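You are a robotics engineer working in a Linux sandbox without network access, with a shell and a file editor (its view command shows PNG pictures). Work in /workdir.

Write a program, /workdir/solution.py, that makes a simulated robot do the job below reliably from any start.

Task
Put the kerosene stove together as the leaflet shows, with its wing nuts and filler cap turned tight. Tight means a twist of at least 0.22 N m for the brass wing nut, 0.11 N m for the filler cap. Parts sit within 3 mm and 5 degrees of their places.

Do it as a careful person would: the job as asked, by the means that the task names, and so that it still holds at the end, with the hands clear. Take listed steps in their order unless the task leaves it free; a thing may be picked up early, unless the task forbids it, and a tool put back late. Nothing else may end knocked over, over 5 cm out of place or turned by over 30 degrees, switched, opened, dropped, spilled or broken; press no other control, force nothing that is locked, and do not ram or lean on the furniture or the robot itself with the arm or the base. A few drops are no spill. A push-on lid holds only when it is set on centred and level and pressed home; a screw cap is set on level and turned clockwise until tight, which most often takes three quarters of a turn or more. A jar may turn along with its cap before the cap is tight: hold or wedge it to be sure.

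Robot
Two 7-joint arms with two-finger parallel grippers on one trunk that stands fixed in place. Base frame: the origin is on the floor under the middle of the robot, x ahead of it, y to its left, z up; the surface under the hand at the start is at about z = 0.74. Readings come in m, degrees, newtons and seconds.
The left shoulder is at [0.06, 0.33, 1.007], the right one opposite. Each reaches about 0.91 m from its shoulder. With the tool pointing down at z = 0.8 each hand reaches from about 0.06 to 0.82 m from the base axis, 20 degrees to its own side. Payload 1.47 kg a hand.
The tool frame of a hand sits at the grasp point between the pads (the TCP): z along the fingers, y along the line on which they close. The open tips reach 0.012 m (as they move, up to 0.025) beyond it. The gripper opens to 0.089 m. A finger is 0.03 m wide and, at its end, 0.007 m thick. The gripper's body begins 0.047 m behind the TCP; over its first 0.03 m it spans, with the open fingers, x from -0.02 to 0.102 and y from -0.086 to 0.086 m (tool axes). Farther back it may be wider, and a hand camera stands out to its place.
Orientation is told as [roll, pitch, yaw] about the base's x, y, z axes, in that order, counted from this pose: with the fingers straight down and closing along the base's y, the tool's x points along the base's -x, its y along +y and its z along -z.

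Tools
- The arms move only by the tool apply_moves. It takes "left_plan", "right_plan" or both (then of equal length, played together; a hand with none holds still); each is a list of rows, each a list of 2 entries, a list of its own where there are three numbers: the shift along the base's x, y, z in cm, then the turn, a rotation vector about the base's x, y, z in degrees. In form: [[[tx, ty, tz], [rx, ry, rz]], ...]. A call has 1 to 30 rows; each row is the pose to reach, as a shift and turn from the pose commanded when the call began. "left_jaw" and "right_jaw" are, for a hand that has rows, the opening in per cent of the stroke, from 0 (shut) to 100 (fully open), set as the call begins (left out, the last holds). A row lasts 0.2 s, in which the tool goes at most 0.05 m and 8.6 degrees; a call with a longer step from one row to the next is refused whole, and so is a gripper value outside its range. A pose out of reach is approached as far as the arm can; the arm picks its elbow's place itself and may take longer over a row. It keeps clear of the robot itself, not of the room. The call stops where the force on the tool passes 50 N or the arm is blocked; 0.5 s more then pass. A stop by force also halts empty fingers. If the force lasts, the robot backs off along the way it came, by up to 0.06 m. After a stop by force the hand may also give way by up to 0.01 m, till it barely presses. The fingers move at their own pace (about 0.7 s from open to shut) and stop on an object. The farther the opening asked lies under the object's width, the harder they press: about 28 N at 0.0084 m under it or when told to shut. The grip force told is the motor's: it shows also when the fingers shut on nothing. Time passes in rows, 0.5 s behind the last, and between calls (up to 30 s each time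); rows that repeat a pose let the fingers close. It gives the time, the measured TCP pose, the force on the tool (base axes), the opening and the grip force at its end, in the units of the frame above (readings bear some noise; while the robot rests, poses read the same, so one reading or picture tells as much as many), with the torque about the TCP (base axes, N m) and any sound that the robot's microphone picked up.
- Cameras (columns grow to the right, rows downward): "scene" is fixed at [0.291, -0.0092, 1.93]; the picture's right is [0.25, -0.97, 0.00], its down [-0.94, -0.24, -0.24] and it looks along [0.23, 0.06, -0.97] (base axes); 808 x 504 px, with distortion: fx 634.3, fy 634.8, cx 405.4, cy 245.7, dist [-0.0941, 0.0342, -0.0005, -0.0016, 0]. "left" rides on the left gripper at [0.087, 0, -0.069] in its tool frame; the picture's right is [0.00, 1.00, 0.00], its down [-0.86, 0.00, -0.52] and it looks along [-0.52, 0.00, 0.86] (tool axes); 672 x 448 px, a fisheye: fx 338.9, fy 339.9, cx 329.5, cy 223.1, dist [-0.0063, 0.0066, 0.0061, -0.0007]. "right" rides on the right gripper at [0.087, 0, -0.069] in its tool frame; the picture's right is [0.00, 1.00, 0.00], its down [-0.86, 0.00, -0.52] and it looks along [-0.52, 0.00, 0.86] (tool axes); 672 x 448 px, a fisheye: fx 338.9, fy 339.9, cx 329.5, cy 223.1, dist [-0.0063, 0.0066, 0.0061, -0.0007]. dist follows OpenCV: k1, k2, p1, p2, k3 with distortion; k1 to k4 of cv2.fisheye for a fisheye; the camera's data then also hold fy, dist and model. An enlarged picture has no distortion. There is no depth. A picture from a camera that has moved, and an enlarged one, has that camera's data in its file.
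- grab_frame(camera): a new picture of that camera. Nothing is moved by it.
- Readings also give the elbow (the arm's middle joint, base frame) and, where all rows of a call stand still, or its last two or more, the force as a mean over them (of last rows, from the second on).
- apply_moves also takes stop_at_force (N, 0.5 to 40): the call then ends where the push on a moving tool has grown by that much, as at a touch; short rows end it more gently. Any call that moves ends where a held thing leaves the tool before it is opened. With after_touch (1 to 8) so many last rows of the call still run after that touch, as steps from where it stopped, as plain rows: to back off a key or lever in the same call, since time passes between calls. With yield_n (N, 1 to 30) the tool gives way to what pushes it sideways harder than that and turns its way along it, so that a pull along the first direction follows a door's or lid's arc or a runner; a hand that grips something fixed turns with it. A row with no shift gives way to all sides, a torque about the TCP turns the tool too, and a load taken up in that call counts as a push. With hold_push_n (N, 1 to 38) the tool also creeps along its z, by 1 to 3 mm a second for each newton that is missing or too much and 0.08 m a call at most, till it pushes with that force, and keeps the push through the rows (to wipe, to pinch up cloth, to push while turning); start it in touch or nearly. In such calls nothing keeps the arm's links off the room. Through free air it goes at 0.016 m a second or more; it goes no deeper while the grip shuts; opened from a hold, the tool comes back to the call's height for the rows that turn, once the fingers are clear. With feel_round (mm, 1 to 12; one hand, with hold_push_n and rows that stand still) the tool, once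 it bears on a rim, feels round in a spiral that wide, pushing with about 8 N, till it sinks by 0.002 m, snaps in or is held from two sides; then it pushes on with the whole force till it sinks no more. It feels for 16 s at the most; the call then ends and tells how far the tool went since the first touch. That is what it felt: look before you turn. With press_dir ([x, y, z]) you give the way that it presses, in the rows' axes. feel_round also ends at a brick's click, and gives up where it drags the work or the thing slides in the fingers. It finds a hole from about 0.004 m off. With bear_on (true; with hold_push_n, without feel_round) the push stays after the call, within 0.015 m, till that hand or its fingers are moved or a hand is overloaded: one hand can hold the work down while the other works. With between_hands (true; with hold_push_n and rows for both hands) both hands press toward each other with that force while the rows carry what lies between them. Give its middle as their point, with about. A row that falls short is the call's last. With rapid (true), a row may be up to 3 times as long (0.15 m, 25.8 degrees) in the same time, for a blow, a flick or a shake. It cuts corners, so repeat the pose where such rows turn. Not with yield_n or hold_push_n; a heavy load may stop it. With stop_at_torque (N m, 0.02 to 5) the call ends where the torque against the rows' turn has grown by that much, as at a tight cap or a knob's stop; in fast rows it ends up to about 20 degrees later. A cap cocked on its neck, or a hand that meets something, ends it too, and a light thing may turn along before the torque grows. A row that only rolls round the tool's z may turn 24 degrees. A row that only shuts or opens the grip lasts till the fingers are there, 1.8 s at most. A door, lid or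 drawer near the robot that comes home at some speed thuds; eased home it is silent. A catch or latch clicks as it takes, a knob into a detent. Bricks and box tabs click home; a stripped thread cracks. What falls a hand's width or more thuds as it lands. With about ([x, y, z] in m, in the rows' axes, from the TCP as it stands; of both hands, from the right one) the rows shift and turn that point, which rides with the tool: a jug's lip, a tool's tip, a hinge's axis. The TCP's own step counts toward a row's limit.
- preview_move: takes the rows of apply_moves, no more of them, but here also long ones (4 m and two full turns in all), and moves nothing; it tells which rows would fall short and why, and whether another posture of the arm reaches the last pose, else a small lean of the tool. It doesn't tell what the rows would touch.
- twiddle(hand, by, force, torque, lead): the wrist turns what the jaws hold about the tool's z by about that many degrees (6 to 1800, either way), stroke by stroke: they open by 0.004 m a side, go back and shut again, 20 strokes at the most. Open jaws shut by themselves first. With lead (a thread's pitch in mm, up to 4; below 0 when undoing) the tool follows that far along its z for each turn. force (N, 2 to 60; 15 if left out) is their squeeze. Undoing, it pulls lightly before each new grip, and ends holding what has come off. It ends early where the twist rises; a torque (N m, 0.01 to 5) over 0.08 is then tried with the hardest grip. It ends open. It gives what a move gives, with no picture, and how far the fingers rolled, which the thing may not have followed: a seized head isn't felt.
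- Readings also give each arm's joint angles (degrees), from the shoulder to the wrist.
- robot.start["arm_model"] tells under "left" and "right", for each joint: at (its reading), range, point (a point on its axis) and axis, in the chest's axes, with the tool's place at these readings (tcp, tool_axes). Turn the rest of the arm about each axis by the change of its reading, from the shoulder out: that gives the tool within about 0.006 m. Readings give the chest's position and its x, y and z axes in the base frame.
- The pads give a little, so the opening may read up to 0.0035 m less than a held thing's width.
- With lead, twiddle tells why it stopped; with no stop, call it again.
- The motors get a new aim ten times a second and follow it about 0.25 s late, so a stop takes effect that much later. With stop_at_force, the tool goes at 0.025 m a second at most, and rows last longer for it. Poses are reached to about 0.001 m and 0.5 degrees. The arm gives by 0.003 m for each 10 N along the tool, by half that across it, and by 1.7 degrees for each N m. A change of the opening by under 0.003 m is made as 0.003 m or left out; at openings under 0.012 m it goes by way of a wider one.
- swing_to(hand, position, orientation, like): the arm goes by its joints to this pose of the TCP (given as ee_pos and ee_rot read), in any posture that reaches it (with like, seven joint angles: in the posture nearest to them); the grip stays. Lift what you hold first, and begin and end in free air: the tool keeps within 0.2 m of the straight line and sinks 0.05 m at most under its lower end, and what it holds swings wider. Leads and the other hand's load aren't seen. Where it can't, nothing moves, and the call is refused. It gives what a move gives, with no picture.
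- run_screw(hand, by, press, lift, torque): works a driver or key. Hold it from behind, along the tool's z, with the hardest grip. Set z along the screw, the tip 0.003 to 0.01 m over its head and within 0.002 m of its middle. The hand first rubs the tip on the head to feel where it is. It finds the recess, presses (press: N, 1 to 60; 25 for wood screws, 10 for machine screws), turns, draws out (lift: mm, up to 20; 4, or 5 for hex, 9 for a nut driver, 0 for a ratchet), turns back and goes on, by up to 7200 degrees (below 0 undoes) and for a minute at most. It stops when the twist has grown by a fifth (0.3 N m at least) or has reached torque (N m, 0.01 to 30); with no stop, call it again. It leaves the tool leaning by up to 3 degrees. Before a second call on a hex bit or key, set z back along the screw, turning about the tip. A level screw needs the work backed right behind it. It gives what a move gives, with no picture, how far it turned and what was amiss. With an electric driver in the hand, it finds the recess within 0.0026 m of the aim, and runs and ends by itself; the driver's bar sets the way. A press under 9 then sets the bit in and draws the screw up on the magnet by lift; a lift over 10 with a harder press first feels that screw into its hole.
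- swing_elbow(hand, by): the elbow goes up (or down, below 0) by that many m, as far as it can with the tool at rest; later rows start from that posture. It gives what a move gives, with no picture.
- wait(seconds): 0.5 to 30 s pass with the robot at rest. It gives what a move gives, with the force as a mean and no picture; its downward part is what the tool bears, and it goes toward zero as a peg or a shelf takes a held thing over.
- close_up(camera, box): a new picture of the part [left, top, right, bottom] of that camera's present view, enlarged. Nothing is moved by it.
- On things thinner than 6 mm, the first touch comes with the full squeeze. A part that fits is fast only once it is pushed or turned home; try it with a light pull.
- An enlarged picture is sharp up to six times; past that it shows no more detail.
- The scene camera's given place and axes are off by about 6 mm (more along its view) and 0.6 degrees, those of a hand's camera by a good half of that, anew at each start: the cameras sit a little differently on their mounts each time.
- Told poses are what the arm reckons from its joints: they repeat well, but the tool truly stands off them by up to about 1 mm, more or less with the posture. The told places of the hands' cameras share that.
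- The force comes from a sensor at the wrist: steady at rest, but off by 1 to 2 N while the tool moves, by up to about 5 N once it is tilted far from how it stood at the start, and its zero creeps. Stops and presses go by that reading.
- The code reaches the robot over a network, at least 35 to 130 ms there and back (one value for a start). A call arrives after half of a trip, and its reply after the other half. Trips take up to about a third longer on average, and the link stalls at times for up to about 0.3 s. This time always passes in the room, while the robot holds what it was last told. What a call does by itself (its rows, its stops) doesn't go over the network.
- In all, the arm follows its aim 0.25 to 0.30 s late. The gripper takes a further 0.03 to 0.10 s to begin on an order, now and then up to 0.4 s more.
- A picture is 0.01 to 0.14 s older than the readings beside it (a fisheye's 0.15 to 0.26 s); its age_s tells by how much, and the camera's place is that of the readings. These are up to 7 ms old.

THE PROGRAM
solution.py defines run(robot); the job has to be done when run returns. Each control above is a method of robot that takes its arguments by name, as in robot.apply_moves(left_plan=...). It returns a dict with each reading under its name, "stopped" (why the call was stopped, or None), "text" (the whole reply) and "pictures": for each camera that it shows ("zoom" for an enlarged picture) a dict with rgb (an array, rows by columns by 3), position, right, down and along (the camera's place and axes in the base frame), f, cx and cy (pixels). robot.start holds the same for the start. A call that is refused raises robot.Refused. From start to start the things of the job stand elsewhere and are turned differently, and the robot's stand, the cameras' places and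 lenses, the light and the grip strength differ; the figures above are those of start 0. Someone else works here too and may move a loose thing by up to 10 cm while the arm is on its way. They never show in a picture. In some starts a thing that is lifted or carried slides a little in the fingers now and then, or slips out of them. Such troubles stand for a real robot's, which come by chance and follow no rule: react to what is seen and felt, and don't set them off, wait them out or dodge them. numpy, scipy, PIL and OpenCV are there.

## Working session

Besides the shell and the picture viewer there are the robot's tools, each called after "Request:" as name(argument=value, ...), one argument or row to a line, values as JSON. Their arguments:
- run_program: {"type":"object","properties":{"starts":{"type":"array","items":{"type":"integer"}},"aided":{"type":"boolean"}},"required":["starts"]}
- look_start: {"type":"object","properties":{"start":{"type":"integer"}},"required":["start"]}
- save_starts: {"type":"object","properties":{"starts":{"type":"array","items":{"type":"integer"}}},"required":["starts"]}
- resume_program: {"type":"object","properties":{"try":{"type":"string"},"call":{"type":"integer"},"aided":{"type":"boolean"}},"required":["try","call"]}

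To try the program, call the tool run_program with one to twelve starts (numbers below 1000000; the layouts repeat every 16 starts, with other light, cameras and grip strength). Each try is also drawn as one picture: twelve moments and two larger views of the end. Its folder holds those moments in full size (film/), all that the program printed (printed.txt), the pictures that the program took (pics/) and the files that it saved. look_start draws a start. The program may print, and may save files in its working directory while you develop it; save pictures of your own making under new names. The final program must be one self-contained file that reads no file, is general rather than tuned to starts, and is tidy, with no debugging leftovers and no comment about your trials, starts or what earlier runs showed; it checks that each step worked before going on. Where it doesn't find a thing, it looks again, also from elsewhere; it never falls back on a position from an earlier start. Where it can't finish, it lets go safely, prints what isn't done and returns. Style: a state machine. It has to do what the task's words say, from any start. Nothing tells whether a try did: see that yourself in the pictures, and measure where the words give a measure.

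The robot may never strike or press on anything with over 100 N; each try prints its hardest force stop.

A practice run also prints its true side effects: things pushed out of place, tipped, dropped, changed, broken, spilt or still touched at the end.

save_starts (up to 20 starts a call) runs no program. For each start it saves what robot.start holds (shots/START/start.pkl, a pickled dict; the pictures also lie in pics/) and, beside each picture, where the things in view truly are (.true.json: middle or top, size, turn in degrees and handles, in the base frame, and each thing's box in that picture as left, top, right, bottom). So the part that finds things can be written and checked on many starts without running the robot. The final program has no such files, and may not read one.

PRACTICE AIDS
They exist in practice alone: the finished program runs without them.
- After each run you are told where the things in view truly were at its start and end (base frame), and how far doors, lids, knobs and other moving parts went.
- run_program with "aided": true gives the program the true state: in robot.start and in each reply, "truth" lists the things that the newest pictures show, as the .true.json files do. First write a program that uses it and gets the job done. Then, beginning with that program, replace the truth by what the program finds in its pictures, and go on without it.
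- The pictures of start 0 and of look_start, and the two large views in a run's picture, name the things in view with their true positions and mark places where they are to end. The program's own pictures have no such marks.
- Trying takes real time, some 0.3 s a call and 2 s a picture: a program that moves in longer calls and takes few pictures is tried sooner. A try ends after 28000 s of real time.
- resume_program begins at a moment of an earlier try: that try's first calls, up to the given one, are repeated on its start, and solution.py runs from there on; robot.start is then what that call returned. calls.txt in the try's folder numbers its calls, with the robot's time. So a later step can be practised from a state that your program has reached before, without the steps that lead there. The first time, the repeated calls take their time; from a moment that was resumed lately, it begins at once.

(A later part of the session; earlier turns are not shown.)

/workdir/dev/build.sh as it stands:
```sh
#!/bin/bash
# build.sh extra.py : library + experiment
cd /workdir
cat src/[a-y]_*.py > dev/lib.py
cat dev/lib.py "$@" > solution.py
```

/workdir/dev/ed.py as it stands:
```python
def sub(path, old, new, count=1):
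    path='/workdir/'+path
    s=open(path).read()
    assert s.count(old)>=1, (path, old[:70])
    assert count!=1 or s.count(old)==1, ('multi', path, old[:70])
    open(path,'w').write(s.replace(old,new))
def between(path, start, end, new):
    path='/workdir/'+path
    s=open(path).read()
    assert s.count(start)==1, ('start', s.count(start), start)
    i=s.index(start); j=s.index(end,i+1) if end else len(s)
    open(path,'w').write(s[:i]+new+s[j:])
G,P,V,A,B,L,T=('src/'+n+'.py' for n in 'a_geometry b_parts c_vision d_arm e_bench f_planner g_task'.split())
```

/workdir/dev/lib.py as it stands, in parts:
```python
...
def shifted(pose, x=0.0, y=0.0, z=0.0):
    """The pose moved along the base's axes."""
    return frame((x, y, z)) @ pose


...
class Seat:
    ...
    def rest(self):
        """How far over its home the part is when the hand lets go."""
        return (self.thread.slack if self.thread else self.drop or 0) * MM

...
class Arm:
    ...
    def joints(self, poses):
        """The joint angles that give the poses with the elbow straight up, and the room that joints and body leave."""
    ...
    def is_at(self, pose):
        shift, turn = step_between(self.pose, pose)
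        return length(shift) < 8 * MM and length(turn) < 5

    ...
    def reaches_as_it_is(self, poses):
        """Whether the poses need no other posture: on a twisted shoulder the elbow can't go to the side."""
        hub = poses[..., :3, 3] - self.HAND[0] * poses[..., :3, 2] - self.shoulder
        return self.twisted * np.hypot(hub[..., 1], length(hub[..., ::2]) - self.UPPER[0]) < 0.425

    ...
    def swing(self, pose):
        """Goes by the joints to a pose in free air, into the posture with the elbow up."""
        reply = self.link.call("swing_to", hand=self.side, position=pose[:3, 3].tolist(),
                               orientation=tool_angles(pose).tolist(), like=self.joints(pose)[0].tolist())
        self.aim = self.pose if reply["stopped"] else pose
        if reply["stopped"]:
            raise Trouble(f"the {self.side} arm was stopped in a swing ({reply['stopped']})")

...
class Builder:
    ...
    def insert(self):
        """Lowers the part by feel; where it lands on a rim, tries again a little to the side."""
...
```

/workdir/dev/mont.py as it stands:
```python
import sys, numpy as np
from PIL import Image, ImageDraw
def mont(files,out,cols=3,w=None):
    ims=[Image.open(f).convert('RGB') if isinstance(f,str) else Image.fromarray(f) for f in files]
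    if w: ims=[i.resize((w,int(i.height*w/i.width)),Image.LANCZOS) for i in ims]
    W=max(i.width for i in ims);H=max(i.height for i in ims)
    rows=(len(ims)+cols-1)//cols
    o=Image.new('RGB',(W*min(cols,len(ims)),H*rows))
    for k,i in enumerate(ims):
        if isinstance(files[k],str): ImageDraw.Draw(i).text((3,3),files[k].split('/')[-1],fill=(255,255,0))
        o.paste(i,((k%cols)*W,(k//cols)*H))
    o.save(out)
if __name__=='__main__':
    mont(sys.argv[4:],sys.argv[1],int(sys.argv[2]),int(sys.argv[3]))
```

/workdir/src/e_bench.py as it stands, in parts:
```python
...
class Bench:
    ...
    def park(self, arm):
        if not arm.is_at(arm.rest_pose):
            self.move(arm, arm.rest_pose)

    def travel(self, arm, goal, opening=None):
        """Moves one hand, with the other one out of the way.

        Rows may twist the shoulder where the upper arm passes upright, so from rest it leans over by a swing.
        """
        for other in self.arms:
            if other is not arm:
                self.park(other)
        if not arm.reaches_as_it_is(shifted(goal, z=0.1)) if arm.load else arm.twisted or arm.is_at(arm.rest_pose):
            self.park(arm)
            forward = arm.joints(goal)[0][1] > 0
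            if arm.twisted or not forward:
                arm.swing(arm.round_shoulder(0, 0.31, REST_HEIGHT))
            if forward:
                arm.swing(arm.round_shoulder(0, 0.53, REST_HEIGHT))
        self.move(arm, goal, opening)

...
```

```bash
cd /workdir && cat runs/061_start169/printed.txt | head -20; head -3 runs/061_start169/calls.txt; tail -22 runs/061_start169/calls.txt | cut -c1-220; echo; cat dev/t8.py; echo ----; cat dev/t7.py; echo ---; cat dev/lib.py
```

```text
stopped in row 6 (right hand): the arm was blocked (forearm on something outside); the commanded pose is now the measured one
{'right_ee_pos': [0.5507, -0.2641, 1.0113], 'right_ee_rot': [22.4, 13.2, -61.9], 'right_ft_force': [-0.9, 0.2, 0.7], 'right_wrist_torque': [-0.06, -0.06, -0.04], 'right_width': 0.0887, 'right_grip_force': 0.0, 'right_joint angles': [-86.3, 55.4, 106.8, 121.1, -43.0, 60.5, -80.0], 'right_elbow': [0.1249, -0.5589, 1.186]}
1 1.1 s apply_moves
2 2.1 s apply_moves
3 6.0 s swing_to
284 551.4 s grab_frame
285 553.4 s apply_moves
286 553.5 s grab_frame
287 560.5 s apply_moves
288 560.6 s close_up
289 566.5 s apply_moves
290 566.6 s close_up
291 573.3 s apply_moves
292 573.4 s grab_frame
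293 573.5 s close_up
294 574.4 s apply_moves
295 579.0 s apply_moves
296 580.1 s apply_moves
297 582.4 s apply_moves
298 583.4 s apply_moves
299 585.0 s apply_moves
300 586.3 s apply_moves
301 586.4 s grab_frame
302 592.7 s apply_moves
303 592.8 s grab_frame
304 595.4 s apply_moves
305 595.5 s grab_frame

from rv import *
import collections
arms={}
for s,o in (('l',1),('r',-1)):
    a=Arm.__new__(Arm); a.outward=o; a.shoulder=np.array([0.06,0.33*o,1.007]); arms[s]=a
tab=collections.defaultdict(lambda:[0,0,0]); bys=collections.defaultdict(lambda:[0,0])
for f in sorted(glob.glob('/workdir/runs/05[0345]_*/log.txt')+glob.glob('/workdir/runs/04[6-9]_*/log.txt')):
    st=''; prev={}
    for l in open(f):
        if l.startswith('=='): st=l.split()[1]
        m=re.match(r'#(\d+) t\d+ ([lr])(\S*) .*?P(\S+) R(\S+) .*\| q (\S+)',l)
        if not m: continue
        p=tool_pose(np.array(m[4].split(','),float)/1000,*np.array(m[5].split(','),float)); q=np.array(m[6].split(','),float); a=arms[m[2]]
        ey=0.33+0.2977*np.sin(np.radians(q[1]))*np.sin(np.radians(-q[0]))
        o=prev.get(m[2]); prev[m[2]]=(p,ey)
        if o is None or o[1]>0.45 or 'swing' in m[3] or length(p[:2,3]-o[0][:2,3])<0.02: continue
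        j,j0=a.joints(p)[0],a.joints(o[0])[0]
        k=('fwd' if j0[1]>0 else 'back')+'>'+('fwd' if j[1]>0 else 'back'),int(np.digitize(j[6],[-110,-90,-60,0]))
        tab[k][0]+=1; tab[k][1]+=ey>0.47; tab[k][2]+=ey>0.53
        if k[0]=='fwd>back' and j[6]<-90: bys[st,m[2]][0]+=1; bys[st,m[2]][1]+=int(ey>0.53)
for k in sorted(tab): print(k,[int(x) for x in tab[k]],end='; ')
print(); print(dict(bys))
a=arms['r']; print(a.joints(tool_pose((.646,-.145,1.013),0,0,-80))[0],a.joints(tool_pose((.541,-.277,1.011),25,15,-60))[0])
----
from rv import *
# how often the right/left shoulder is twisted in logged runs, and in which states
import collections
arms={}
for s,o in (('l',1),('r',-1)):
    a=Arm.__new__(Arm); a.outward=o; a.shoulder=np.array([0.06,0.33*o,1.007]); arms[s]=a
tot=collections.Counter(); ev=[]
for f in sorted(glob.glob('/workdir/runs/05[0345]_*/log.txt')):
    st=''; was={'l':False,'r':False}
    for l in open(f):
        if l.startswith('=='): st=l.split()[1]
        m=re.match(r'#(\d+) t\d+ ([lr])\S* .*?P(\S+) R(\S+) .*\| q (\S+)',l)
        if not m: continue
        p=tool_pose(np.array(m[3].split(','),float)/1000,*np.array(m[4].split(','),float)); q=np.array(m[5].split(','),float); a=arms[m[2]]
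        ey=0.33+0.2977*np.sin(np.radians(q[1]))*np.sin(np.radians(-q[0]))
        tot[m[2]]+=1
        out=ey>0.47 and int(m[1])>6
        if out and not was[m[2]]: ev.append(f"{f.split('/')[3][4:]} #{m[1]} {m[2]} {st} ey{ey:.2f} P{m[3]} R{m[4]} q{m[5]} model q5 {a.joints(p)[0][4]:.0f} q7 {a.joints(p)[0][6]:.0f}")
        was[m[2]]=out
print(tot,len(ev)); print(*ev[:40],sep='\n')
---
"""Puts the kerosene stove together with a two-armed robot.

The hand cameras find every part by its colour and then fit its edges to a model of it. A small planner
chooses hand, grip and path. A state machine works through the leaflet and checks each step before the next.
Lengths are in metres (in the shape tables in millimetres), angles in degrees, poses are 4 x 4 matrices.
"""
import copy
import functools
import itertools
import math
from dataclasses import dataclass, replace
from enum import Enum

import cv2
import numpy as np
from scipy.spatial.transform import Rotation

MM = 0.001
TABLE = 0.74


class Trouble(Exception):
    """A step did not work out; the text says why."""


class NoWay(Trouble):
    """A hand can't get to where it is to go, and hasn't moved."""


# ---------------------------------------------------------------------------------------------- geometry

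def frame(position=(0, 0, 0), roll=0.0, pitch=0.0, yaw=0.0):
    """The pose, or the stack of poses, at a position and turned about the base's x, y and z in that order."""
    angles = np.stack(np.broadcast_arrays(roll, pitch, yaw), -1)
    shape = np.broadcast_shapes(angles.shape, np.shape(position))[:-1]
    pose = np.zeros(shape + (4, 4))
    turns = Rotation.from_euler("xyz", angles.reshape(-1, 3), degrees=True).as_matrix()
    pose[..., :3, :3] = turns.reshape(angles.shape + (3,))
    pose[..., :3, 3] = position
    pose[..., 3, 3] = 1
    return pose


def twist(vector):
    """The pose that shifts by vector[:3] and turns by the rotation vector vector[3:]."""
    pose = np.eye(4)
    pose[:3, :3] = cv2.Rodrigues(np.radians(np.asarray(vector[3:], float)))[0]
    pose[:3, 3] = vector[:3]
    return pose


def shifted(pose, x=0.0, y=0.0, z=0.0):
    """The pose moved along the base's axes."""
    return frame((x, y, z)) @ pose


def carry(pose, points):
    return points @ np.swapaxes(pose[..., :3, :3], -1, -2) + pose[..., None, :3, 3]


def step_between(start, end):
    """The shift and the rotation vector, in the base's axes, that lead from one pose to another."""
    turn = Rotation.from_matrix(end[..., :3, :3] @ np.swapaxes(start[..., :3, :3], -1, -2))
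    return end[..., :3, 3] - start[..., :3, 3], turn.as_rotvec(degrees=True)


def length(vectors):
    return np.linalg.norm(vectors, axis=-1)


def unit(vectors):
    return vectors / np.maximum(length(vectors), 1e-12)[..., None]


def dot(a, b):
    return (a * b).sum(-1)


def wrap(angle, period=360.0):
    return (angle + period / 2) % period - period / 2


def bearing(vector):
    return np.degrees(np.arctan2(vector[..., 1], vector[..., 0]))


def polar(radius, angle):
    return radius * math.cos(math.radians(angle)), radius * math.sin(math.radians(angle))


def around(point, half):
    """The corners of a level square about the point."""
    return point[:2] - half, point[:2] + half


def lean(pose):
    """The angle between a pose's z axis and the base's."""
    return np.degrees(np.arccos(np.clip(pose[..., 2, 2], -1, 1)))


def tilt(pose):
    """The angle between a tool's fingers and straight down."""
    return 180 - lean(pose)


inverse = np.linalg.inv
FINGERS_DOWN = frame(pitch=180)


def tool_pose(position, roll=0.0, pitch=0.0, yaw=0.0):
    return frame(position, roll, pitch, yaw) @ FINGERS_DOWN


def tool_angles(pose):
    return Rotation.from_matrix((pose @ FINGERS_DOWN)[..., :3, :3]).as_euler("xyz", degrees=True)


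def span(low, high, step):
    return np.linspace(low, high, max(2, math.ceil(abs(high - low) / step) + 1))


class Tube:
    """An upright hollow or solid cylinder."""

    def __init__(self, outer, inner, low, high, at=(0, 0)):
        self.outer, self.inner, self.low, self.high = np.array([outer, inner, low, high]) * MM
        self.at = np.array(at) * MM

    def distance(self, points):
        radius = np.hypot(points[..., 0] - self.at[0], points[..., 1] - self.at[1])
        across = np.maximum(radius - self.outer, self.inner - radius) if self.inner else radius - self.outer
        along = np.maximum(points[..., 2] - self.high, self.low - points[..., 2])
        return np.hypot(np.maximum(across, 0), np.maximum(along, 0)) + np.minimum(np.maximum(across, along), 0)

    def hides(self, points, rays, reach):
        """Whether the rays that leave the points meet the tube within their reach."""
        flat, way = points[:, :2] - self.at, rays[:, :2]
        square = np.maximum(dot(way, way), 1e-12)
        nearest = -dot(flat, way) / square
        miss = dot(flat, flat) - nearest ** 2 * square
        outer = np.sqrt(np.maximum((self.outer - 0.3 * MM) ** 2 - miss, 0) / square)
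        inner = np.sqrt(np.maximum((self.inner + 0.3 * MM) ** 2 - miss, 0) / square) * (self.inner > 0)
        rise = np.where(np.abs(rays[:, 2]) < 1e-9, 1e-9, rays[:, 2])
        levels = (np.array([[self.low + 0.2 * MM], [self.high - 0.2 * MM]]) - points[:, 2]) / rise
        first, last = np.maximum(levels.min(0), MM), np.minimum(levels.max(0), reach)
        return ((np.minimum(last, nearest - inner) > np.maximum(first, nearest - outer))
                | (np.minimum(last, nearest + outer) > np.maximum(first, nearest + inner)))

    def skin(self, step):
        rings = [(self.outer, z) for z in span(self.low, self.high, step)]
        rings += [(r, z) for r in span(self.inner, self.outer, step)[:-1] for z in (self.low, self.high)]
        return np.array([(*(self.at + polar(r, angle)), z) for r, z in rings
                         for angle in np.linspace(0, 360, int(6.3 * r / step) + 6, endpoint=False)])


class Box:
    """A box given by its extents, turned about z."""

    def __init__(self, xs, ys, zs, yaw=0):
        extents = np.sort(np.array([xs, ys, zs]) * MM)
        self.half = (extents[:, 1] - extents[:, 0]) / 2
        self.pose = frame(yaw=yaw) @ frame(extents.mean(1))

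    def local(self, points):
        return (points - self.pose[:3, 3]) @ self.pose[:3, :3]

    def distance(self, points):
        beyond = np.abs(self.local(points)) - self.half
        return length(np.maximum(beyond, 0)) + np.minimum(beyond.max(-1), 0)

    def hides(self, points, rays, reach):
        start, way = self.local(points), rays @ self.pose[:3, :3]
        way = np.where(np.abs(way) < 1e-9, 1e-9, way)
        walls = np.stack([(sign * (self.half - 0.3 * MM) - start) / way for sign in (-1, 1)])
        return np.minimum(walls.max(0).min(1), reach) > np.maximum(walls.min(0).max(1), MM)

    def skin(self, step):
        grid = np.array(list(itertools.product(*(span(-half, half, step) for half in self.half))))
        return carry(self.pose, grid[(np.abs(grid) > self.half - 1e-9).any(1)])


def circle(radius, z, at=(0, 0)):
    """An edge, as sample points with their tangents."""
    angles = np.linspace(0, 2 * np.pi, int(24 + 1.1 * radius), endpoint=False)
    cos, sin = np.cos(angles), np.sin(angles)
    points = np.stack([at[0] + radius * cos, at[1] + radius * sin, z + 0 * cos], 1) * MM
    return np.hstack([points, np.stack([-sin, cos, 0 * cos], 1)])


def polyline(*corners, yaw=0, step=3.0):
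    """An edge, as sample points with their tangents."""
    corners = carry(frame(yaw=yaw), np.array(corners, float))
    return np.array([np.r_[(a + (b - a) * share) * MM, unit(b - a)] for a, b in zip(corners, corners[1:])
                     for count in [math.ceil(length(b - a) / step)] for share in (np.arange(count) + 0.5) / count])


class Flank:
    """The side of a cylinder or cone, whose outline depends on where it is seen from."""

    def __init__(self, radii, heights, at=(0, 0)):
        shares = np.linspace(0, 1, 4 + int(abs(heights[1] - heights[0]) / 4))[:, None]
        self.radii = (radii[0] + (radii[1] - radii[0]) * shares) * MM
        self.heights = (heights[0] + (heights[1] - heights[0]) * shares) * MM
        self.slope = (radii[1] - radii[0]) / (heights[1] - heights[0])
        self.at = np.array(at) * MM

    def outline(self, eye):
        offset = eye[:2] - self.at
        cosine = (self.radii[0, 0] + self.slope * (eye[2] - self.heights[0, 0])) / max(length(offset), 1e-9)
        if abs(cosine) > 0.9:
            return np.zeros((0, 6))
        edges = []
        for side in (-1, 1):
            out = np.array(polar(1, bearing(offset) + side * math.degrees(math.acos(cosine))))
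            tangent = np.tile(unit(np.r_[self.slope * out, 1]), (len(self.radii), 1))
            edges.append(np.hstack([self.at + self.radii * out, self.heights, tangent]))
        return np.vstack(edges)


class Shoulder:
    """The round corner between two flanks, given by three points of the profile; it shows where it is the outline."""

    def __init__(self, *profile):
        self.slopes = np.diff(profile, axis=0)
        self.edge = circle(*profile[1])

    def outline(self, eye):
        sight = eye - self.edge[:, :3]
        outward = dot(unit(self.edge[:, :2]), sight[:, :2])
        below, above = (outward * rise - sight[:, 2] * run for run, rise in self.slopes)
        return self.edge[below * above < 0]


def lathe(*profile):
    """The flanks and shoulders of a round part, from its profile as pairs of radius and height."""
    flanks = [Flank((a[0], b[0]), (a[1] + 1, b[1] - 1)) for a, b in zip(profile, profile[1:]) if b[1] - a[1] > 5]
    return flanks + [Shoulder(*corner) for corner in zip(profile, profile[1:], profile[2:])]


class Shape:
    """Solids, for what a thing fills and hides, and edges, for what a camera sees of it.

    It looks the same again after a turn about z by its period; a round shape has none. It is found by its heart.
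    """

    def __init__(self, solids, edges=(), flanks=(), period=None, step=7 * MM, heart=None):
        self.solids, self.flanks, self.period = solids, flanks, period
        self.edges = np.vstack([np.zeros((0, 6)), *edges])
        self.skin = np.vstack([solid.skin(step) for solid in solids])
        self.radius = length(self.skin[:, :2]).max()
        self.bounds = self.skin.min(0), self.skin.max(0)
        self.middle = np.mean(self.bounds, 0)
        self.heart = np.array([0, 0, heart or self.middle[2]])
        self.reach = length(self.skin - self.middle).max()


@dataclass(eq=False)
class Thing:
    kind: str
    shape: Shape
    pose: np.ndarray

    @property
    def position(self):
        return self.pose[:3, 3]

    @property
    def middle(self):
        return self.pose[:3, :3] @ self.shape.middle + self.position

    @property
    def standing(self):
        return lean(self.pose) < 45

    @property
    def spot(self):
        """The level frame on the table under the heart; a lying thing's top points along its x."""
        heart = self.pose[:3, :3] @ self.shape.heart + self.position
        return frame((*heart[:2], TABLE), yaw=bearing(self.pose[:3, 2 if abs(self.pose[2, 2]) < 0.9 else 0]))

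    @property
    def top(self):
        return self.pose[:3, 2] * self.shape.bounds[1][2] + self.position

    @property
    def skin(self):
        return carry(self.pose, self.shape.skin)

    @property
    def edges(self):
        return carry(self.pose, self.shape.edges[:, :3])

    def at(self, pose):
        return Thing(self.kind, self.shape, pose)

    def extent(self, margin):
        """The lowest and the highest corner of an upright box round the thing."""
        half = np.abs(self.pose[:3, :3]) @ (self.shape.bounds[1] - self.shape.middle) + margin
        return self.middle - half, self.middle + half

    def distance(self, points, within=0.05):
< truncated lines 375-2307 >
....errand.arm
        load, arm.load = arm.load, None
        poses = drawn(arm.aim @ load.pose, self.target) @ inverse(load.pose)
        room = min(4, arm.room(poses[[0, -1]]).min())
        stopped = arm.follow([arm.within_reach(pose, room) for pose in poses], stop_at_force=25)
        self.bench.put(thing, shifted(self.target, *(arm.pose @ load.pose - self.target)[:2, 3]))
        pads = frame((arm.pose @ frame((0, 0, 11 * MM)))[:3, 3])
        arm.set_jaws(load.grip.opening)
        arm.rise(load.grip.lift)
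        if thing is self.bench.tank:
            pose = self.locate(thing, next(self.outlooks(thing.top, (0.32, 0.4)), arm).look())
        else:
            view, others = arm.look(), self.bench.others(thing, *self.bench.contents(thing))
            pose, match = find_near(best_place(thing, [view], others, span(-45, 45, 0.5), about=pads), [view], others)
            pose = pose if match.share >= SEEN else self.locate(thing, view)
        if pose is not None:
            self.bench.put(thing, pose)
        if stopped:
            raise Trouble(f"the {thing.kind} wouldn't slide ({stopped})")
        return State.PLAN

    def aim(self):
        """Carries the part over its place, and looks how it sits in the fingers and where the tank stands."""
        thing, arm, seat = self.errand.thing, self.errand.arm, self.errand.seat
        clear = max(seat.hover, 236 - seat.level) if seat is not ON_THE_TABLE else seat.hover
        heights = np.linspace(clear, seat.hover, 8) * MM
        above = [shifted(self.target @ inverse(arm.load.pose), z=height) for height in heights]
        self.bench.travel(arm, next((pose for pose in above if arm.room(pose) > 2), above[-1]))
        thing.pose = arm.pose @ arm.load.pose
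        if seat is not ON_THE_TABLE:
            if not self.look_at_stove(arm.look()):
                raise Trouble("the tank isn't where it was")
            self.bench.move(arm, shifted(self.target @ inverse(arm.load.pose), z=seat.hover * MM))
        elif self.review(arm.look(), self.target[:3, 3]):
            self.misses += 1
            raise Trouble(f"things have moved where the {thing.kind} was to be put down")
        thing.pose = arm.pose @ arm.load.pose
        mouth = thing.at(shifted(self.target, z=seat.entry * MM))
        view = arm.look(np.vstack([thing.skin, mouth.skin]))
        if not (self.look_at_load(arm, view) or seat is ON_THE_TABLE) or not arm.holding:
            raise Trouble(f"the {thing.kind} isn't to be seen in the fingers")
        if seat is not ON_THE_TABLE:
            self.look_at_guide(seat, view)
        return State.INSERT

    def look_at_load(self, arm, view):
        """Notes how the part sits in the fingers; tells whether the view shows it there."""
        thing = arm.load.thing
        pads = arm.pose @ frame((0, 0, fingertip(arm.opening) - 6 * MM))
        pose, match = find_held(thing.at(arm.pose @ arm.load.taken), view, self.bench.others(thing), pads)
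        if match.share >= SEEN:
            thing.pose, arm.load.pose = pose, inverse(arm.pose) @ pose
        return match.share >= SEEN

    def look_at_stove(self, view):
        """Notes where the tank stands; tells whether that is about where it stood. Small changes count only in part."""
        tank = self.bench.tank
        pose = self.locate(tank, view)
        if pose is None:
            return False
        shift, turn = step_between(tank.pose, pose)
        weight = 0.35 if length(shift) < 4 * MM and length(turn) < 1.5 else 1
        self.bench.put(tank, shifted(tank.pose, *weight * shift) @ frame(yaw=weight * turn[2]))
        return length(shift) < 15 * MM and length(turn) < 8

    def look_at_guide(self, seat, view):
        """Notes more exactly where the stove stands, by that part of it which guides the next one."""
        tank, guide = self.bench.tank, self.bench.all(seat.guide)[0]
        pose, match = find_exactly(guide, view, self.bench.others(guide))
        if match.share >= PLAIN + 0.05:
            self.bench.put(tank, shifted(tank.pose, *pose[:2, 3] - guide.position[:2]))

    def insert(self):
        """Lowers the part by feel; where it lands on a rim, tries again a little to the side."""
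        thing, arm, seat = self.errand.thing, self.errand.arm, self.errand.seat
        home, opening = self.target @ inverse(arm.load.pose), arm.opening
        if self.planner.effort(arm, shifted(home, z=seat.rest + 5 * MM)[None], opening, 0, [], 75)[0] == np.inf:
            raise Trouble(f"the {thing.kind} sits so askew that the hand can't set it right")
        for peck in PECKS @ frame(yaw=-arm.yaw)[:2, :2]:
            if self.lower(arm, shifted(home, *peck), seat) or not arm.holding:
                return State.RELEASE
            arm.go(shifted(arm.aim, z=home[2, 3] + (seat.entry + 6) * MM - arm.aim[2, 3]))
            if abs(arm.opening - opening) > 1.5 * MM:
                raise Trouble(f"the {thing.kind} has shifted in the fingers")
        raise Trouble(f"the {thing.kind} doesn't go into its place")

    @staticmethod
    def lower(arm, home, seat):
        """Takes the hand straight down toward its pose at the seat; tells whether the part went into its guide.

        A nut that stops on the point of its post gets a second push. A wide part that catches with its far side
        only twists the wrist.
        """
        def height():
            return (arm.pose[2, 3] - home[2, 3]) / MM

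        end = -3 if seat.drop is None else seat.drop
        arm.line_up(shifted(home, z=(seat.entry + 6) * MM))
        torque = arm.reading("wrist_torque")
        touched = (arm.touch(shifted(home, z=max(end + 1, seat.entry - 6) * MM), step=2 * MM)
                   or arm.touch(shifted(home, z=end * MM)))
        if touched and seat.thread and seat.inside < height() < seat.entry - 1:
            arm.touch(shifted(home, z=end * MM), step=2 * MM)
        caught = seat.drop is not None and length(arm.reading("wrist_torque") - torque) > 0.28
        return not caught and (not touched or height() < seat.inside)

    def release(self):
        thing, arm, seat = self.errand.thing, self.errand.arm, self.errand.seat
        load, arm.load, thing.pose = arm.load, None, self.target
        arm.set_jaws(load.grip.release)
        arm.rise(min(0.06, seat.hover * MM - seat.rest))
        if seat is not ON_THE_TABLE:
            return State.CHECK
        if abs(lean(thing.pose) - lie_of(thing).slant) < 3:
            return State.PLAN
        self.lose(thing)
        return State.SEEK

    def check(self):
        """Looks whether the part sits in its place, from other sides too if the first view leaves a doubt."""
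        thing, seat = self.errand.thing, self.errand.seat
        seated = self.looks_seated(self.errand.arm)
        for arm in [] if seated else self.outlooks(thing.top, (0.22, 0.28, 0.34)):
            self.look_at_stove(arm.look())
            seated = self.looks_seated(arm)
            if seated:
                break
        if not seated:
            self.lose(thing)
            raise Trouble(f"the {thing.kind} doesn't sit in its place")
        self.bench.holders[thing] = self.bench.tank
        if seat.thread:
            self.placed = thing
        else:
            self.tick_off()
        return State.PLAN

    def looks_seated(self, arm):
        thing, seat = self.errand.thing, self.errand.seat
        slack = seat.thread.slack * MM if seat.thread else 0
        view = arm.look(thing.at(shifted(self.target, z=slack)).skin)
        self.look_at_guide(seat, view)
        thing.pose = shifted(self.target, z=slack)
        spread = (0.7 * MM, 0.7 * MM, 3 * MM, 1.5, 1.5, 5)
        pose, match = fit(thing, [view], self.bench.others(thing), spread, reaches=COARSE)
        shift = thing.at(pose).middle - thing.middle
        return (match.share >= PLAIN and match.count >= 12 and length(shift[:2]) < 3 * MM and lean(pose) < 5
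                and abs(shift[2]) < (8 if seat.thread else 3) * MM)

    def tick_off(self):
        print(f"Done: {self.seats.pop(0).kind}.")
        self.placed, self.setbacks, self.rounds = None, 0, 0

    # Screwing

    def tighten(self):
        """Screws the cap or a nut down stroke by stroke until the wrist feels that it is tight."""
        thing, seat = self.placed, self.seats[0]
        thread, home = seat.thread, TABLE + seat.level * MM
        tips = thread.tips * MM + fingertip(8 * MM if thread.winged else 2 * thing.shape.radius)

        def tool(yaw, rise=0.0):
            return tool_pose(thing.position + (0, 0, tips + rise), yaw=yaw)

        def first_yaw():
            return high - (high - bearing(thing.pose[:3, 0])) % 180 if thread.winged else high

        arm, high, low = self.planner.turning_room(thing, tool(0, 2 * MM)[:3, 3], thread)
        sightings = []
        for yaw in (max(low, high - 180), high):
            self.bench.travel(arm, tool(yaw, 0.025), thread.wide * MM)
            sightings.append(self.look_at_screw(arm, thing, seat))
        thing.pose = frame((*np.mean(sightings, 0)[:2, 3], thing.position[2]), yaw=bearing(sightings[-1][:3, 0]))
        clearing = 2.5 * MM if thread.winged else 0
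        self.bench.move(arm, tool(first_yaw(), 0.025))
        if arm.touch(tool(first_yaw(), clearing)):
            raise Trouble(f"the hand met something on its way down to the {thing.kind}")
        left, highest = 360 * (thing.position[2] - home) / (thread.pitch * MM), home + (thread.slack + 2) * MM
        zero = arm.reading("wrist_torque")[2]
        for stroke in itertools.count():
            start = first_yaw()
            arm.set_jaws(thread.shut * MM)
            if thread.winged and (stroke % 4 == 0 or left < 360):
                arm.touch(tool(start, -6 * MM))
                highest = np.clip(arm.pose[2, 3] - tips + 0.7 * MM, home - MM, highest)
                thing.pose = shifted(thing.pose, z=highest - thing.position[2])
            tight, angle = self.screw_in(arm, tool(start, 0 if thread.winged else -0.5 * MM), min(start - low, 190),
                                         left - 360, zero, thread.torque)
            arm.set_jaws(thread.wide * MM)
            sunk = min(thread.pitch * MM * angle / 360, max(0.0, thing.position[2] - home))
            thing.pose = frame(thing.position - (0, 0, sunk), yaw=start - angle + 9)
            left -= max(angle, 30)
            if tight or left < -1080:
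                break
            if arm.roll(tool(start - angle, clearing), start - angle - first_yaw(), 22):
                raise Trouble(f"the hand was stopped while turning back over the {thing.kind}")
        arm.rise(0.04)
        if not tight:
            raise Trouble(f"the {thing.kind} turns without getting tight")
        if thing.position[2] > home + 3 * MM:
            raise Trouble(f"the {thing.kind} jams before it is down")
        self.tick_off()
        return State.PLAN

    def look_at_screw(self, arm, thing, seat):
        """Where one view shows the cap or nut; the camera's errors cancel in two views from opposite sides."""
        if self.setbacks:
            self.look_at_stove(arm.look())
        view = arm.look(thing.skin, 0.02)
        self.look_at_guide(seat, view)
        poses = thing.pose @ frame(yaw=np.arange(0, thing.shape.period or 1, 15))
        spread = (1.5 * MM, 1.5 * MM, (0.5 + 2 * bool(self.setbacks)) * MM, 0.5, 0.5, 10)
        pose, match = best_fit(thing, poses, [view], self.bench.others(thing), spread)
        return pose if match.share >= SEEN else thing.pose

    @staticmethod
    def screw_in(arm, start, limit, free, zero, torque):
        """Turns clockwise up to the limit: fast through the free angle, then slowly, and in steps once the twist grows.

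        Gives whether the twist got to the torque or stayed near it for long, and the angle turned.
        """
        angle, wary, firm = 0.0, 0, 0
        while angle < limit - 1:
            if wary:
                step, pace, options = 1.6, 2, {}
            elif angle < free - 10:
                step, pace, options = min(limit, free) - angle, 22, {"stop_at_torque": 0.15}
            else:
                step, pace, options = min(limit - angle, 26), 2, {"stop_at_torque": 0.12}
            stopped = arm.roll(start @ frame(yaw=angle), step, pace, **options)
            if length(arm.reading("ft_force")) > 25:
                raise Trouble("the hand is blocked while turning")
            angle += max(1, wrap(tool_angles(start)[2] - angle - step / 2 - arm.yaw) + step / 2) if stopped else step
            felt = arm.reading("wrist_torque")[2] - zero
            firm += felt > 0.7 * torque
            if felt >= torque or firm > 16:
                return True, angle
            wary = 6 if felt > 0.08 or (stopped and options) else max(0, wary - 1)
        return False, angle

    # Getting out of trouble

    def recover(self):
        """Takes the hands away from the work, and tries the errand again or puts the part down."""
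        for arm in self.arms:
            if arm.load and not arm.holding:
                thing = arm.load.thing
                thing.pose = arm.pose @ arm.load.pose
                if self.errand.seat is not ON_THE_TABLE and length(thing.position[:2] - self.target[:2, 3]) < 5 * MM:
                    return State.RELEASE
                thing.pose, arm.load = thing.spot @ laid_down(thing), None
                self.lose(thing)
            if not arm.load and not arm.is_at(arm.rest_pose):
                arm.set_jaws(min(STROKE, arm.opening + 10 * MM))
            if arm.aim[2, 3] < HEADROOM + 0.1:
                arm.rise(0.06)
        if not self.surveyed:
            return State.SURVEY
        arm = next((arm for arm in self.arms if arm.load), None)
        if not arm:
            return State.SEEK if self.lost else State.PLAN
        self.misses += 1
        if self.setbacks >= PATIENCE or self.misses >= 2:
            self.errand = self.planner.set_down(arm) or self.errand
        return State.AIM

    def finish(self):
        """Puts down whatever is still held, takes the hands clear and tells what isn't done."""
        for step in (self.take_aside, self.let_go, self.bench.park):
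            for arm in self.arms:
                try:
                    step(arm)
                except Trouble as trouble:
                    print(f"Setback: {trouble}.")
        left = ", ".join(seat.kind for seat in self.seats)
        print(f"Not done: {left}." if left else "The stove is put together.")
        return State.END

    def take_aside(self, arm):
        errand = arm.load and self.planner.set_down(arm)
        if errand:
            self.bench.travel(arm, shifted(errand.goal @ inverse(arm.load.pose), z=errand.grip.lift))

    @staticmethod
    def let_go(arm):
        load, arm.load = arm.load, None
        if load:
            arm.touch(shifted(arm.aim, z=TABLE - arm.aim[2, 3]))
            arm.set_jaws(load.grip.release)
            arm.rise(load.grip.lift)


def run(robot):
    Builder(robot).run()
```

```bash
cd /workdir/dev && timeout 500 python t8.py 2>&1 | tail -5; cat rv.py | head -30
```

```text
('back>back', 0) [55, 2, 1]; ('back>back', 1) [27, 1, 0]; ('back>back', 2) [42, 2, 1]; ('back>back', 3) [347, 3, 1]; ('back>back', 4) [401, 0, 0]; ('back>fwd', 0) [64, 0, 0]; ('back>fwd', 1) [26, 0, 0]; ('back>fwd', 2) [65, 0, 0]; ('back>fwd', 3) [160, 0, 0]; ('back>fwd', 4) [306, 0, 0]; ('fwd>back', 0) [47, 4, 4]; ('fwd>back', 1) [42, 4, 3]; ('fwd>back', 2) [61, 1, 0]; ('fwd>back', 3) [337, 18, 3]; ('fwd>back', 4) [501, 11, 0]; ('fwd>fwd', 0) [186, 1, 1]; ('fwd>fwd', 1) [142, 1, 1]; ('fwd>fwd', 2) [150, 1, 0]; ('fwd>fwd', 3) [375, 0, 0]; ('fwd>fwd', 4) [883, 1, 0]; 
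{('survey', 'l'): [5, 0], ('seek', 'l'): [25, 3], ('fetch', 'l'): [27, 3], ('seek', 'r'): [6, 0], ('aim', 'r'): [2, 0], ('slide', 'l'): [8, 0], ('aim', 'l'): [2, 0], ('survey', 'r'): [5, 0], ('fetch', 'r'): [8, 1], ('check', 'l'): [1, 0]}
[ 17.52  29.02   0.    70.09  -0.    80.88 -82.48] [  -3.47   -8.43   -0.    125.01   32.11   53.75 -137.25]
# views of a run, by call number, rebuilt from its log and pics
import sys, json, glob, re, os, pickle
sys.path.insert(0,'/workdir/dev')
from lib import *
from PIL import Image
from mont import mont
np.set_printoptions(precision=2,suppress=True,linewidth=170)
def desc(p): return f"[{(p[:3,3]*1000).round(1)} | {Rotation.from_matrix(p[:3,:3]).as_euler('xyz',degrees=True).round(1)}]"
def pose_of(t):
    a,b=t.split('|'); return frame(np.array(a.split(','),float)/1000,*np.array(b.split(','),float))
class Run:
    def __init__(s,name):
        s.d=d='/workdir/runs/'+name; s.log=open(d+'/log.txt').read().splitlines()
        calls=[int(l.split()[0]) for l in open(d+'/calls.txt') if l.split()[-1] in('grab_frame','close_up')]
        files=[f[:-4] for f in sorted(glob.glob(d+('/kept' if os.path.isdir(d+'/kept') else '/pics')+'/*.png'),key=lambda f:int(os.path.basename(f).split('_')[0])) if not os.path.basename(f).startswith('000_')]
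        s.files=dict(zip(calls,files)); s.calls=calls; s.moves=[]; s.mounts={}; side=None
        for l in s.log:
            m=re.match(r'#(\d+) t\d+ ([lr])\S* .*?P(\S+) R(\S+) .* w([\d.]+)/',l)
            if m: side=m[2]; s.moves.append((int(m[1]),side,tool_pose(np.array(m[3].split(','),float)/1000,*np.array(m[4].split(','),float)),float(m[5])/1000))
            m=re.match(r'\s*mount \[(.*?)\] \[(.*?)\]',l)
            if m: s.mounts[side]=pose_of(m[2]); s.tank=pose_of(m[1])
        s.white={}
        if len(calls)>=10:
            for k,cs in (('l',calls[:5]),('r',calls[5:10])): s.white[k]=table_colour([s.view(c) for c in cs])
    def view(s,n):
        f=s.files[n]; j=json.load(open(f+'.json')); j['rgb']=np.array(Image.open(f+'.png').convert('RGB')); j.setdefault('f',j.get('fx'))
        _,side,pose,w=[m for m in s.moves if m[0]<n][-1]
        return View(j,Thing('hand',hand_shape(w),pose),s.mounts.get(side,np.eye(4)),s.white.get(side))
    def survey(s): return [s.view(c) for c in s.calls[:10]]
def draw(v,things,others=(),scale=1):
```

```bash
cd /workdir && python - <<'EOF'
import sys; sys.path.insert(0,'/workdir/dev')
from ed import *
sub('/workdir/src/e_bench.py','''        Rows may twist the shoulder where the upper arm passes upright, so from rest it leans over by a swing.
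        """
        for other in self.arms:
            if other is not arm:
                self.park(other)
        if not arm.reaches_as_it_is(shifted(goal, z=0.1)) if arm.load else arm.twisted or arm.is_at(arm.rest_pose):
            self.park(arm)
            forward = arm.joints(goal)[0][1] > 0
''','''        Rows may twist the shoulder where the upper arm passes upright, so from rest it leans over by a swing.
        If the wrist winds up at the same time they may throw the elbow out; an empty hand then goes by way of rest.
        """
        for other in self.arms:
            if other is not arm:
                self.park(other)
        now, then = arm.joints(np.array([arm.aim, goal]))[0]
        forward = then[1] > 0
        awkward = arm.twisted or (now[1] > 0 and not forward and then[6] < -85)
        if not arm.reaches_as_it_is(shifted(goal, z=0.1)) if arm.load else awkward or arm.is_at(arm.rest_pose):
            self.park(arm)
''')
EOF
dev/build.sh dev/hooks.py; awk 'length>120' src/*.py | wc -l; diff <(cat bak/src_060/*.py) <(cat src/*.py)
```

```text
0Traceback (most recent call last):
  File "<stdin>", line 3, in <module>
  File "/workdir/dev/ed.py", line 3, in sub
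    s=open(path).read()
      ~~~~^^^^^^
FileNotFoundError: [Errno 2] No such file or directory: '/workdir//workdir/src/e_bench.py'
```

```bash
cd /workdir && python - <<'EOF'
import sys; sys.path.insert(0,'/workdir/dev')
from ed import *
sub('src/e_bench.py','''        Rows may twist the shoulder where the upper arm passes upright, so from rest it leans over by a swing.
        """
        for other in self.arms:
            if other is not arm:
                self.park(other)
        if not arm.reaches_as_it_is(shifted(goal, z=0.1)) if arm.load else arm.twisted or arm.is_at(arm.rest_pose):
            self.park(arm)
            forward = arm.joints(goal)[0][1] > 0
''','''        Rows may twist the shoulder where the upper arm passes upright, so from rest it leans over by a swing.
        If the wrist winds up at the same time they may throw the elbow out; an empty hand then goes by way of rest.
        """
        for other in self.arms:
            if other is not arm:
                self.park(other)
        now, then = arm.joints(np.array([arm.aim, goal]))[0]
        forward = then[1] > 0
        awkward = arm.twisted or (now[1] > 0 and not forward and then[6] < -85)
        if not arm.reaches_as_it_is(shifted(goal, z=0.1)) if arm.load else awkward or arm.is_at(arm.rest_pose):
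            self.park(arm)
''')
EOF
dev/build.sh dev/hooks.py; awk 'length>120' src/*.py | wc -l; diff <(cat bak/src_060/*.py) <(cat src/*.py)
```

```text
0
1557a1558
>         If the wrist winds up at the same time they may throw the elbow out; an empty hand then goes by way of rest.
1562c1563,1566
<         if not arm.reaches_as_it_is(shifted(goal, z=0.1)) if arm.load else arm.twisted or arm.is_at(arm.rest_pose):
---
>         now, then = arm.joints(np.array([arm.aim, goal]))[0]
>         forward = then[1] > 0
>         awkward = arm.twisted or (now[1] > 0 and not forward and then[6] < -85)
>         if not arm.reaches_as_it_is(shifted(goal, z=0.1)) if arm.load else awkward or arm.is_at(arm.rest_pose):
1564d1567
<             forward = arm.joints(goal)[0][1] > 0
```

Request:
run_program(
  starts=[169],
)

```text
start 169: the program ran to its end; ended at 1502 s after 742 calls; force stops 0; side effects: none; picture: runs/062_start169/film.png
truly, at the start (base frame, m): stove tank middle [0.575, 0.2, 0.845], turned -90.0 degrees; stove wick middle [0.405, 0.577, 0.778], turned -86.0 degrees; stove wick middle [0.408, 0.545, 0.778], turned -86.0 degrees; stove wick middle [0.41, 0.513, 0.778], turned -86.0 degrees; stove wick middle [0.412, 0.481, 0.778], turned -86.0 degrees; stove wick middle [0.414, 0.449, 0.778], turned -86.0 degrees; stove wick middle [0.416, 0.417, 0.778], turned -86.0 degrees; fuel dipstick middle [0.477, 0.528, 0.746], turned 81.0 degrees; narrow flame sleeve middle [0.517, -0.27, 0.774], turned 130.0 degrees; flame spreader middle [0.645, -0.268, 0.754], turned 37.0 degrees; wide flame sleeve middle [0.398, -0.212, 0.779], turned 161.0 degrees; stove chimney middle [0.457, -0.006, 0.782], turned -85.0 degrees; stove top plate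 middle [0.68, 0.49, 0.746], turned -25.0 degrees; pan ring middle [0.65, -0.073, 0.76], turned -80.0 degrees; brass wing nut middle [0.419, 0.255, 0.749], turned 142.0 degrees; brass wing nut middle [0.498, -0.201, 0.749], turned 154.0 degrees
truly, at the end (base frame, m): stove tank middle [0.575, 0.2, 0.845], turned -90.0 degrees; stove wick middle [0.575, 0.166, 0.83], turned -58.0 degrees; stove wick middle [0.604, 0.183, 0.83], turned 150.0 degrees; stove wick middle [0.604, 0.217, 0.83], turned -122.0 degrees; stove wick middle [0.545, 0.183, 0.83], turned -150.0 degrees; fuel dipstick middle [0.621, 0.118, 0.825], turned 135.0 degrees; narrow flame sleeve middle [0.574, 0.2, 0.872], turned 70.0 degrees; flame spreader middle [0.575, 0.2, 0.912], turned -154.0 degrees; wide flame sleeve middle [0.575, 0.2, 0.877], turned -63.0 degrees; stove chimney middle [0.581, 0.206, 0.884], turned 72.0 degrees; stove top plate middle [0.576, 0.201, 0.936], turned -90.0 degrees; pan ring middle [0.574, 0.194, 0.949], turned -107.0 degrees; brass wing nut middle [0.671, 0.2, 0.942], turned -17.0 degrees; brass wing nut middle [0.527, 0.117, 0.942], turned -137.0 degrees; brass wing nut middle [0.527, 0.283, 0.942], turned -76.0 degrees; filler cap middle [0.482, 0.2, 0.811], turned 138.0 degrees
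#728 Setback: the pan ring doesn't go into its place.
#742 The stove is put together.
```

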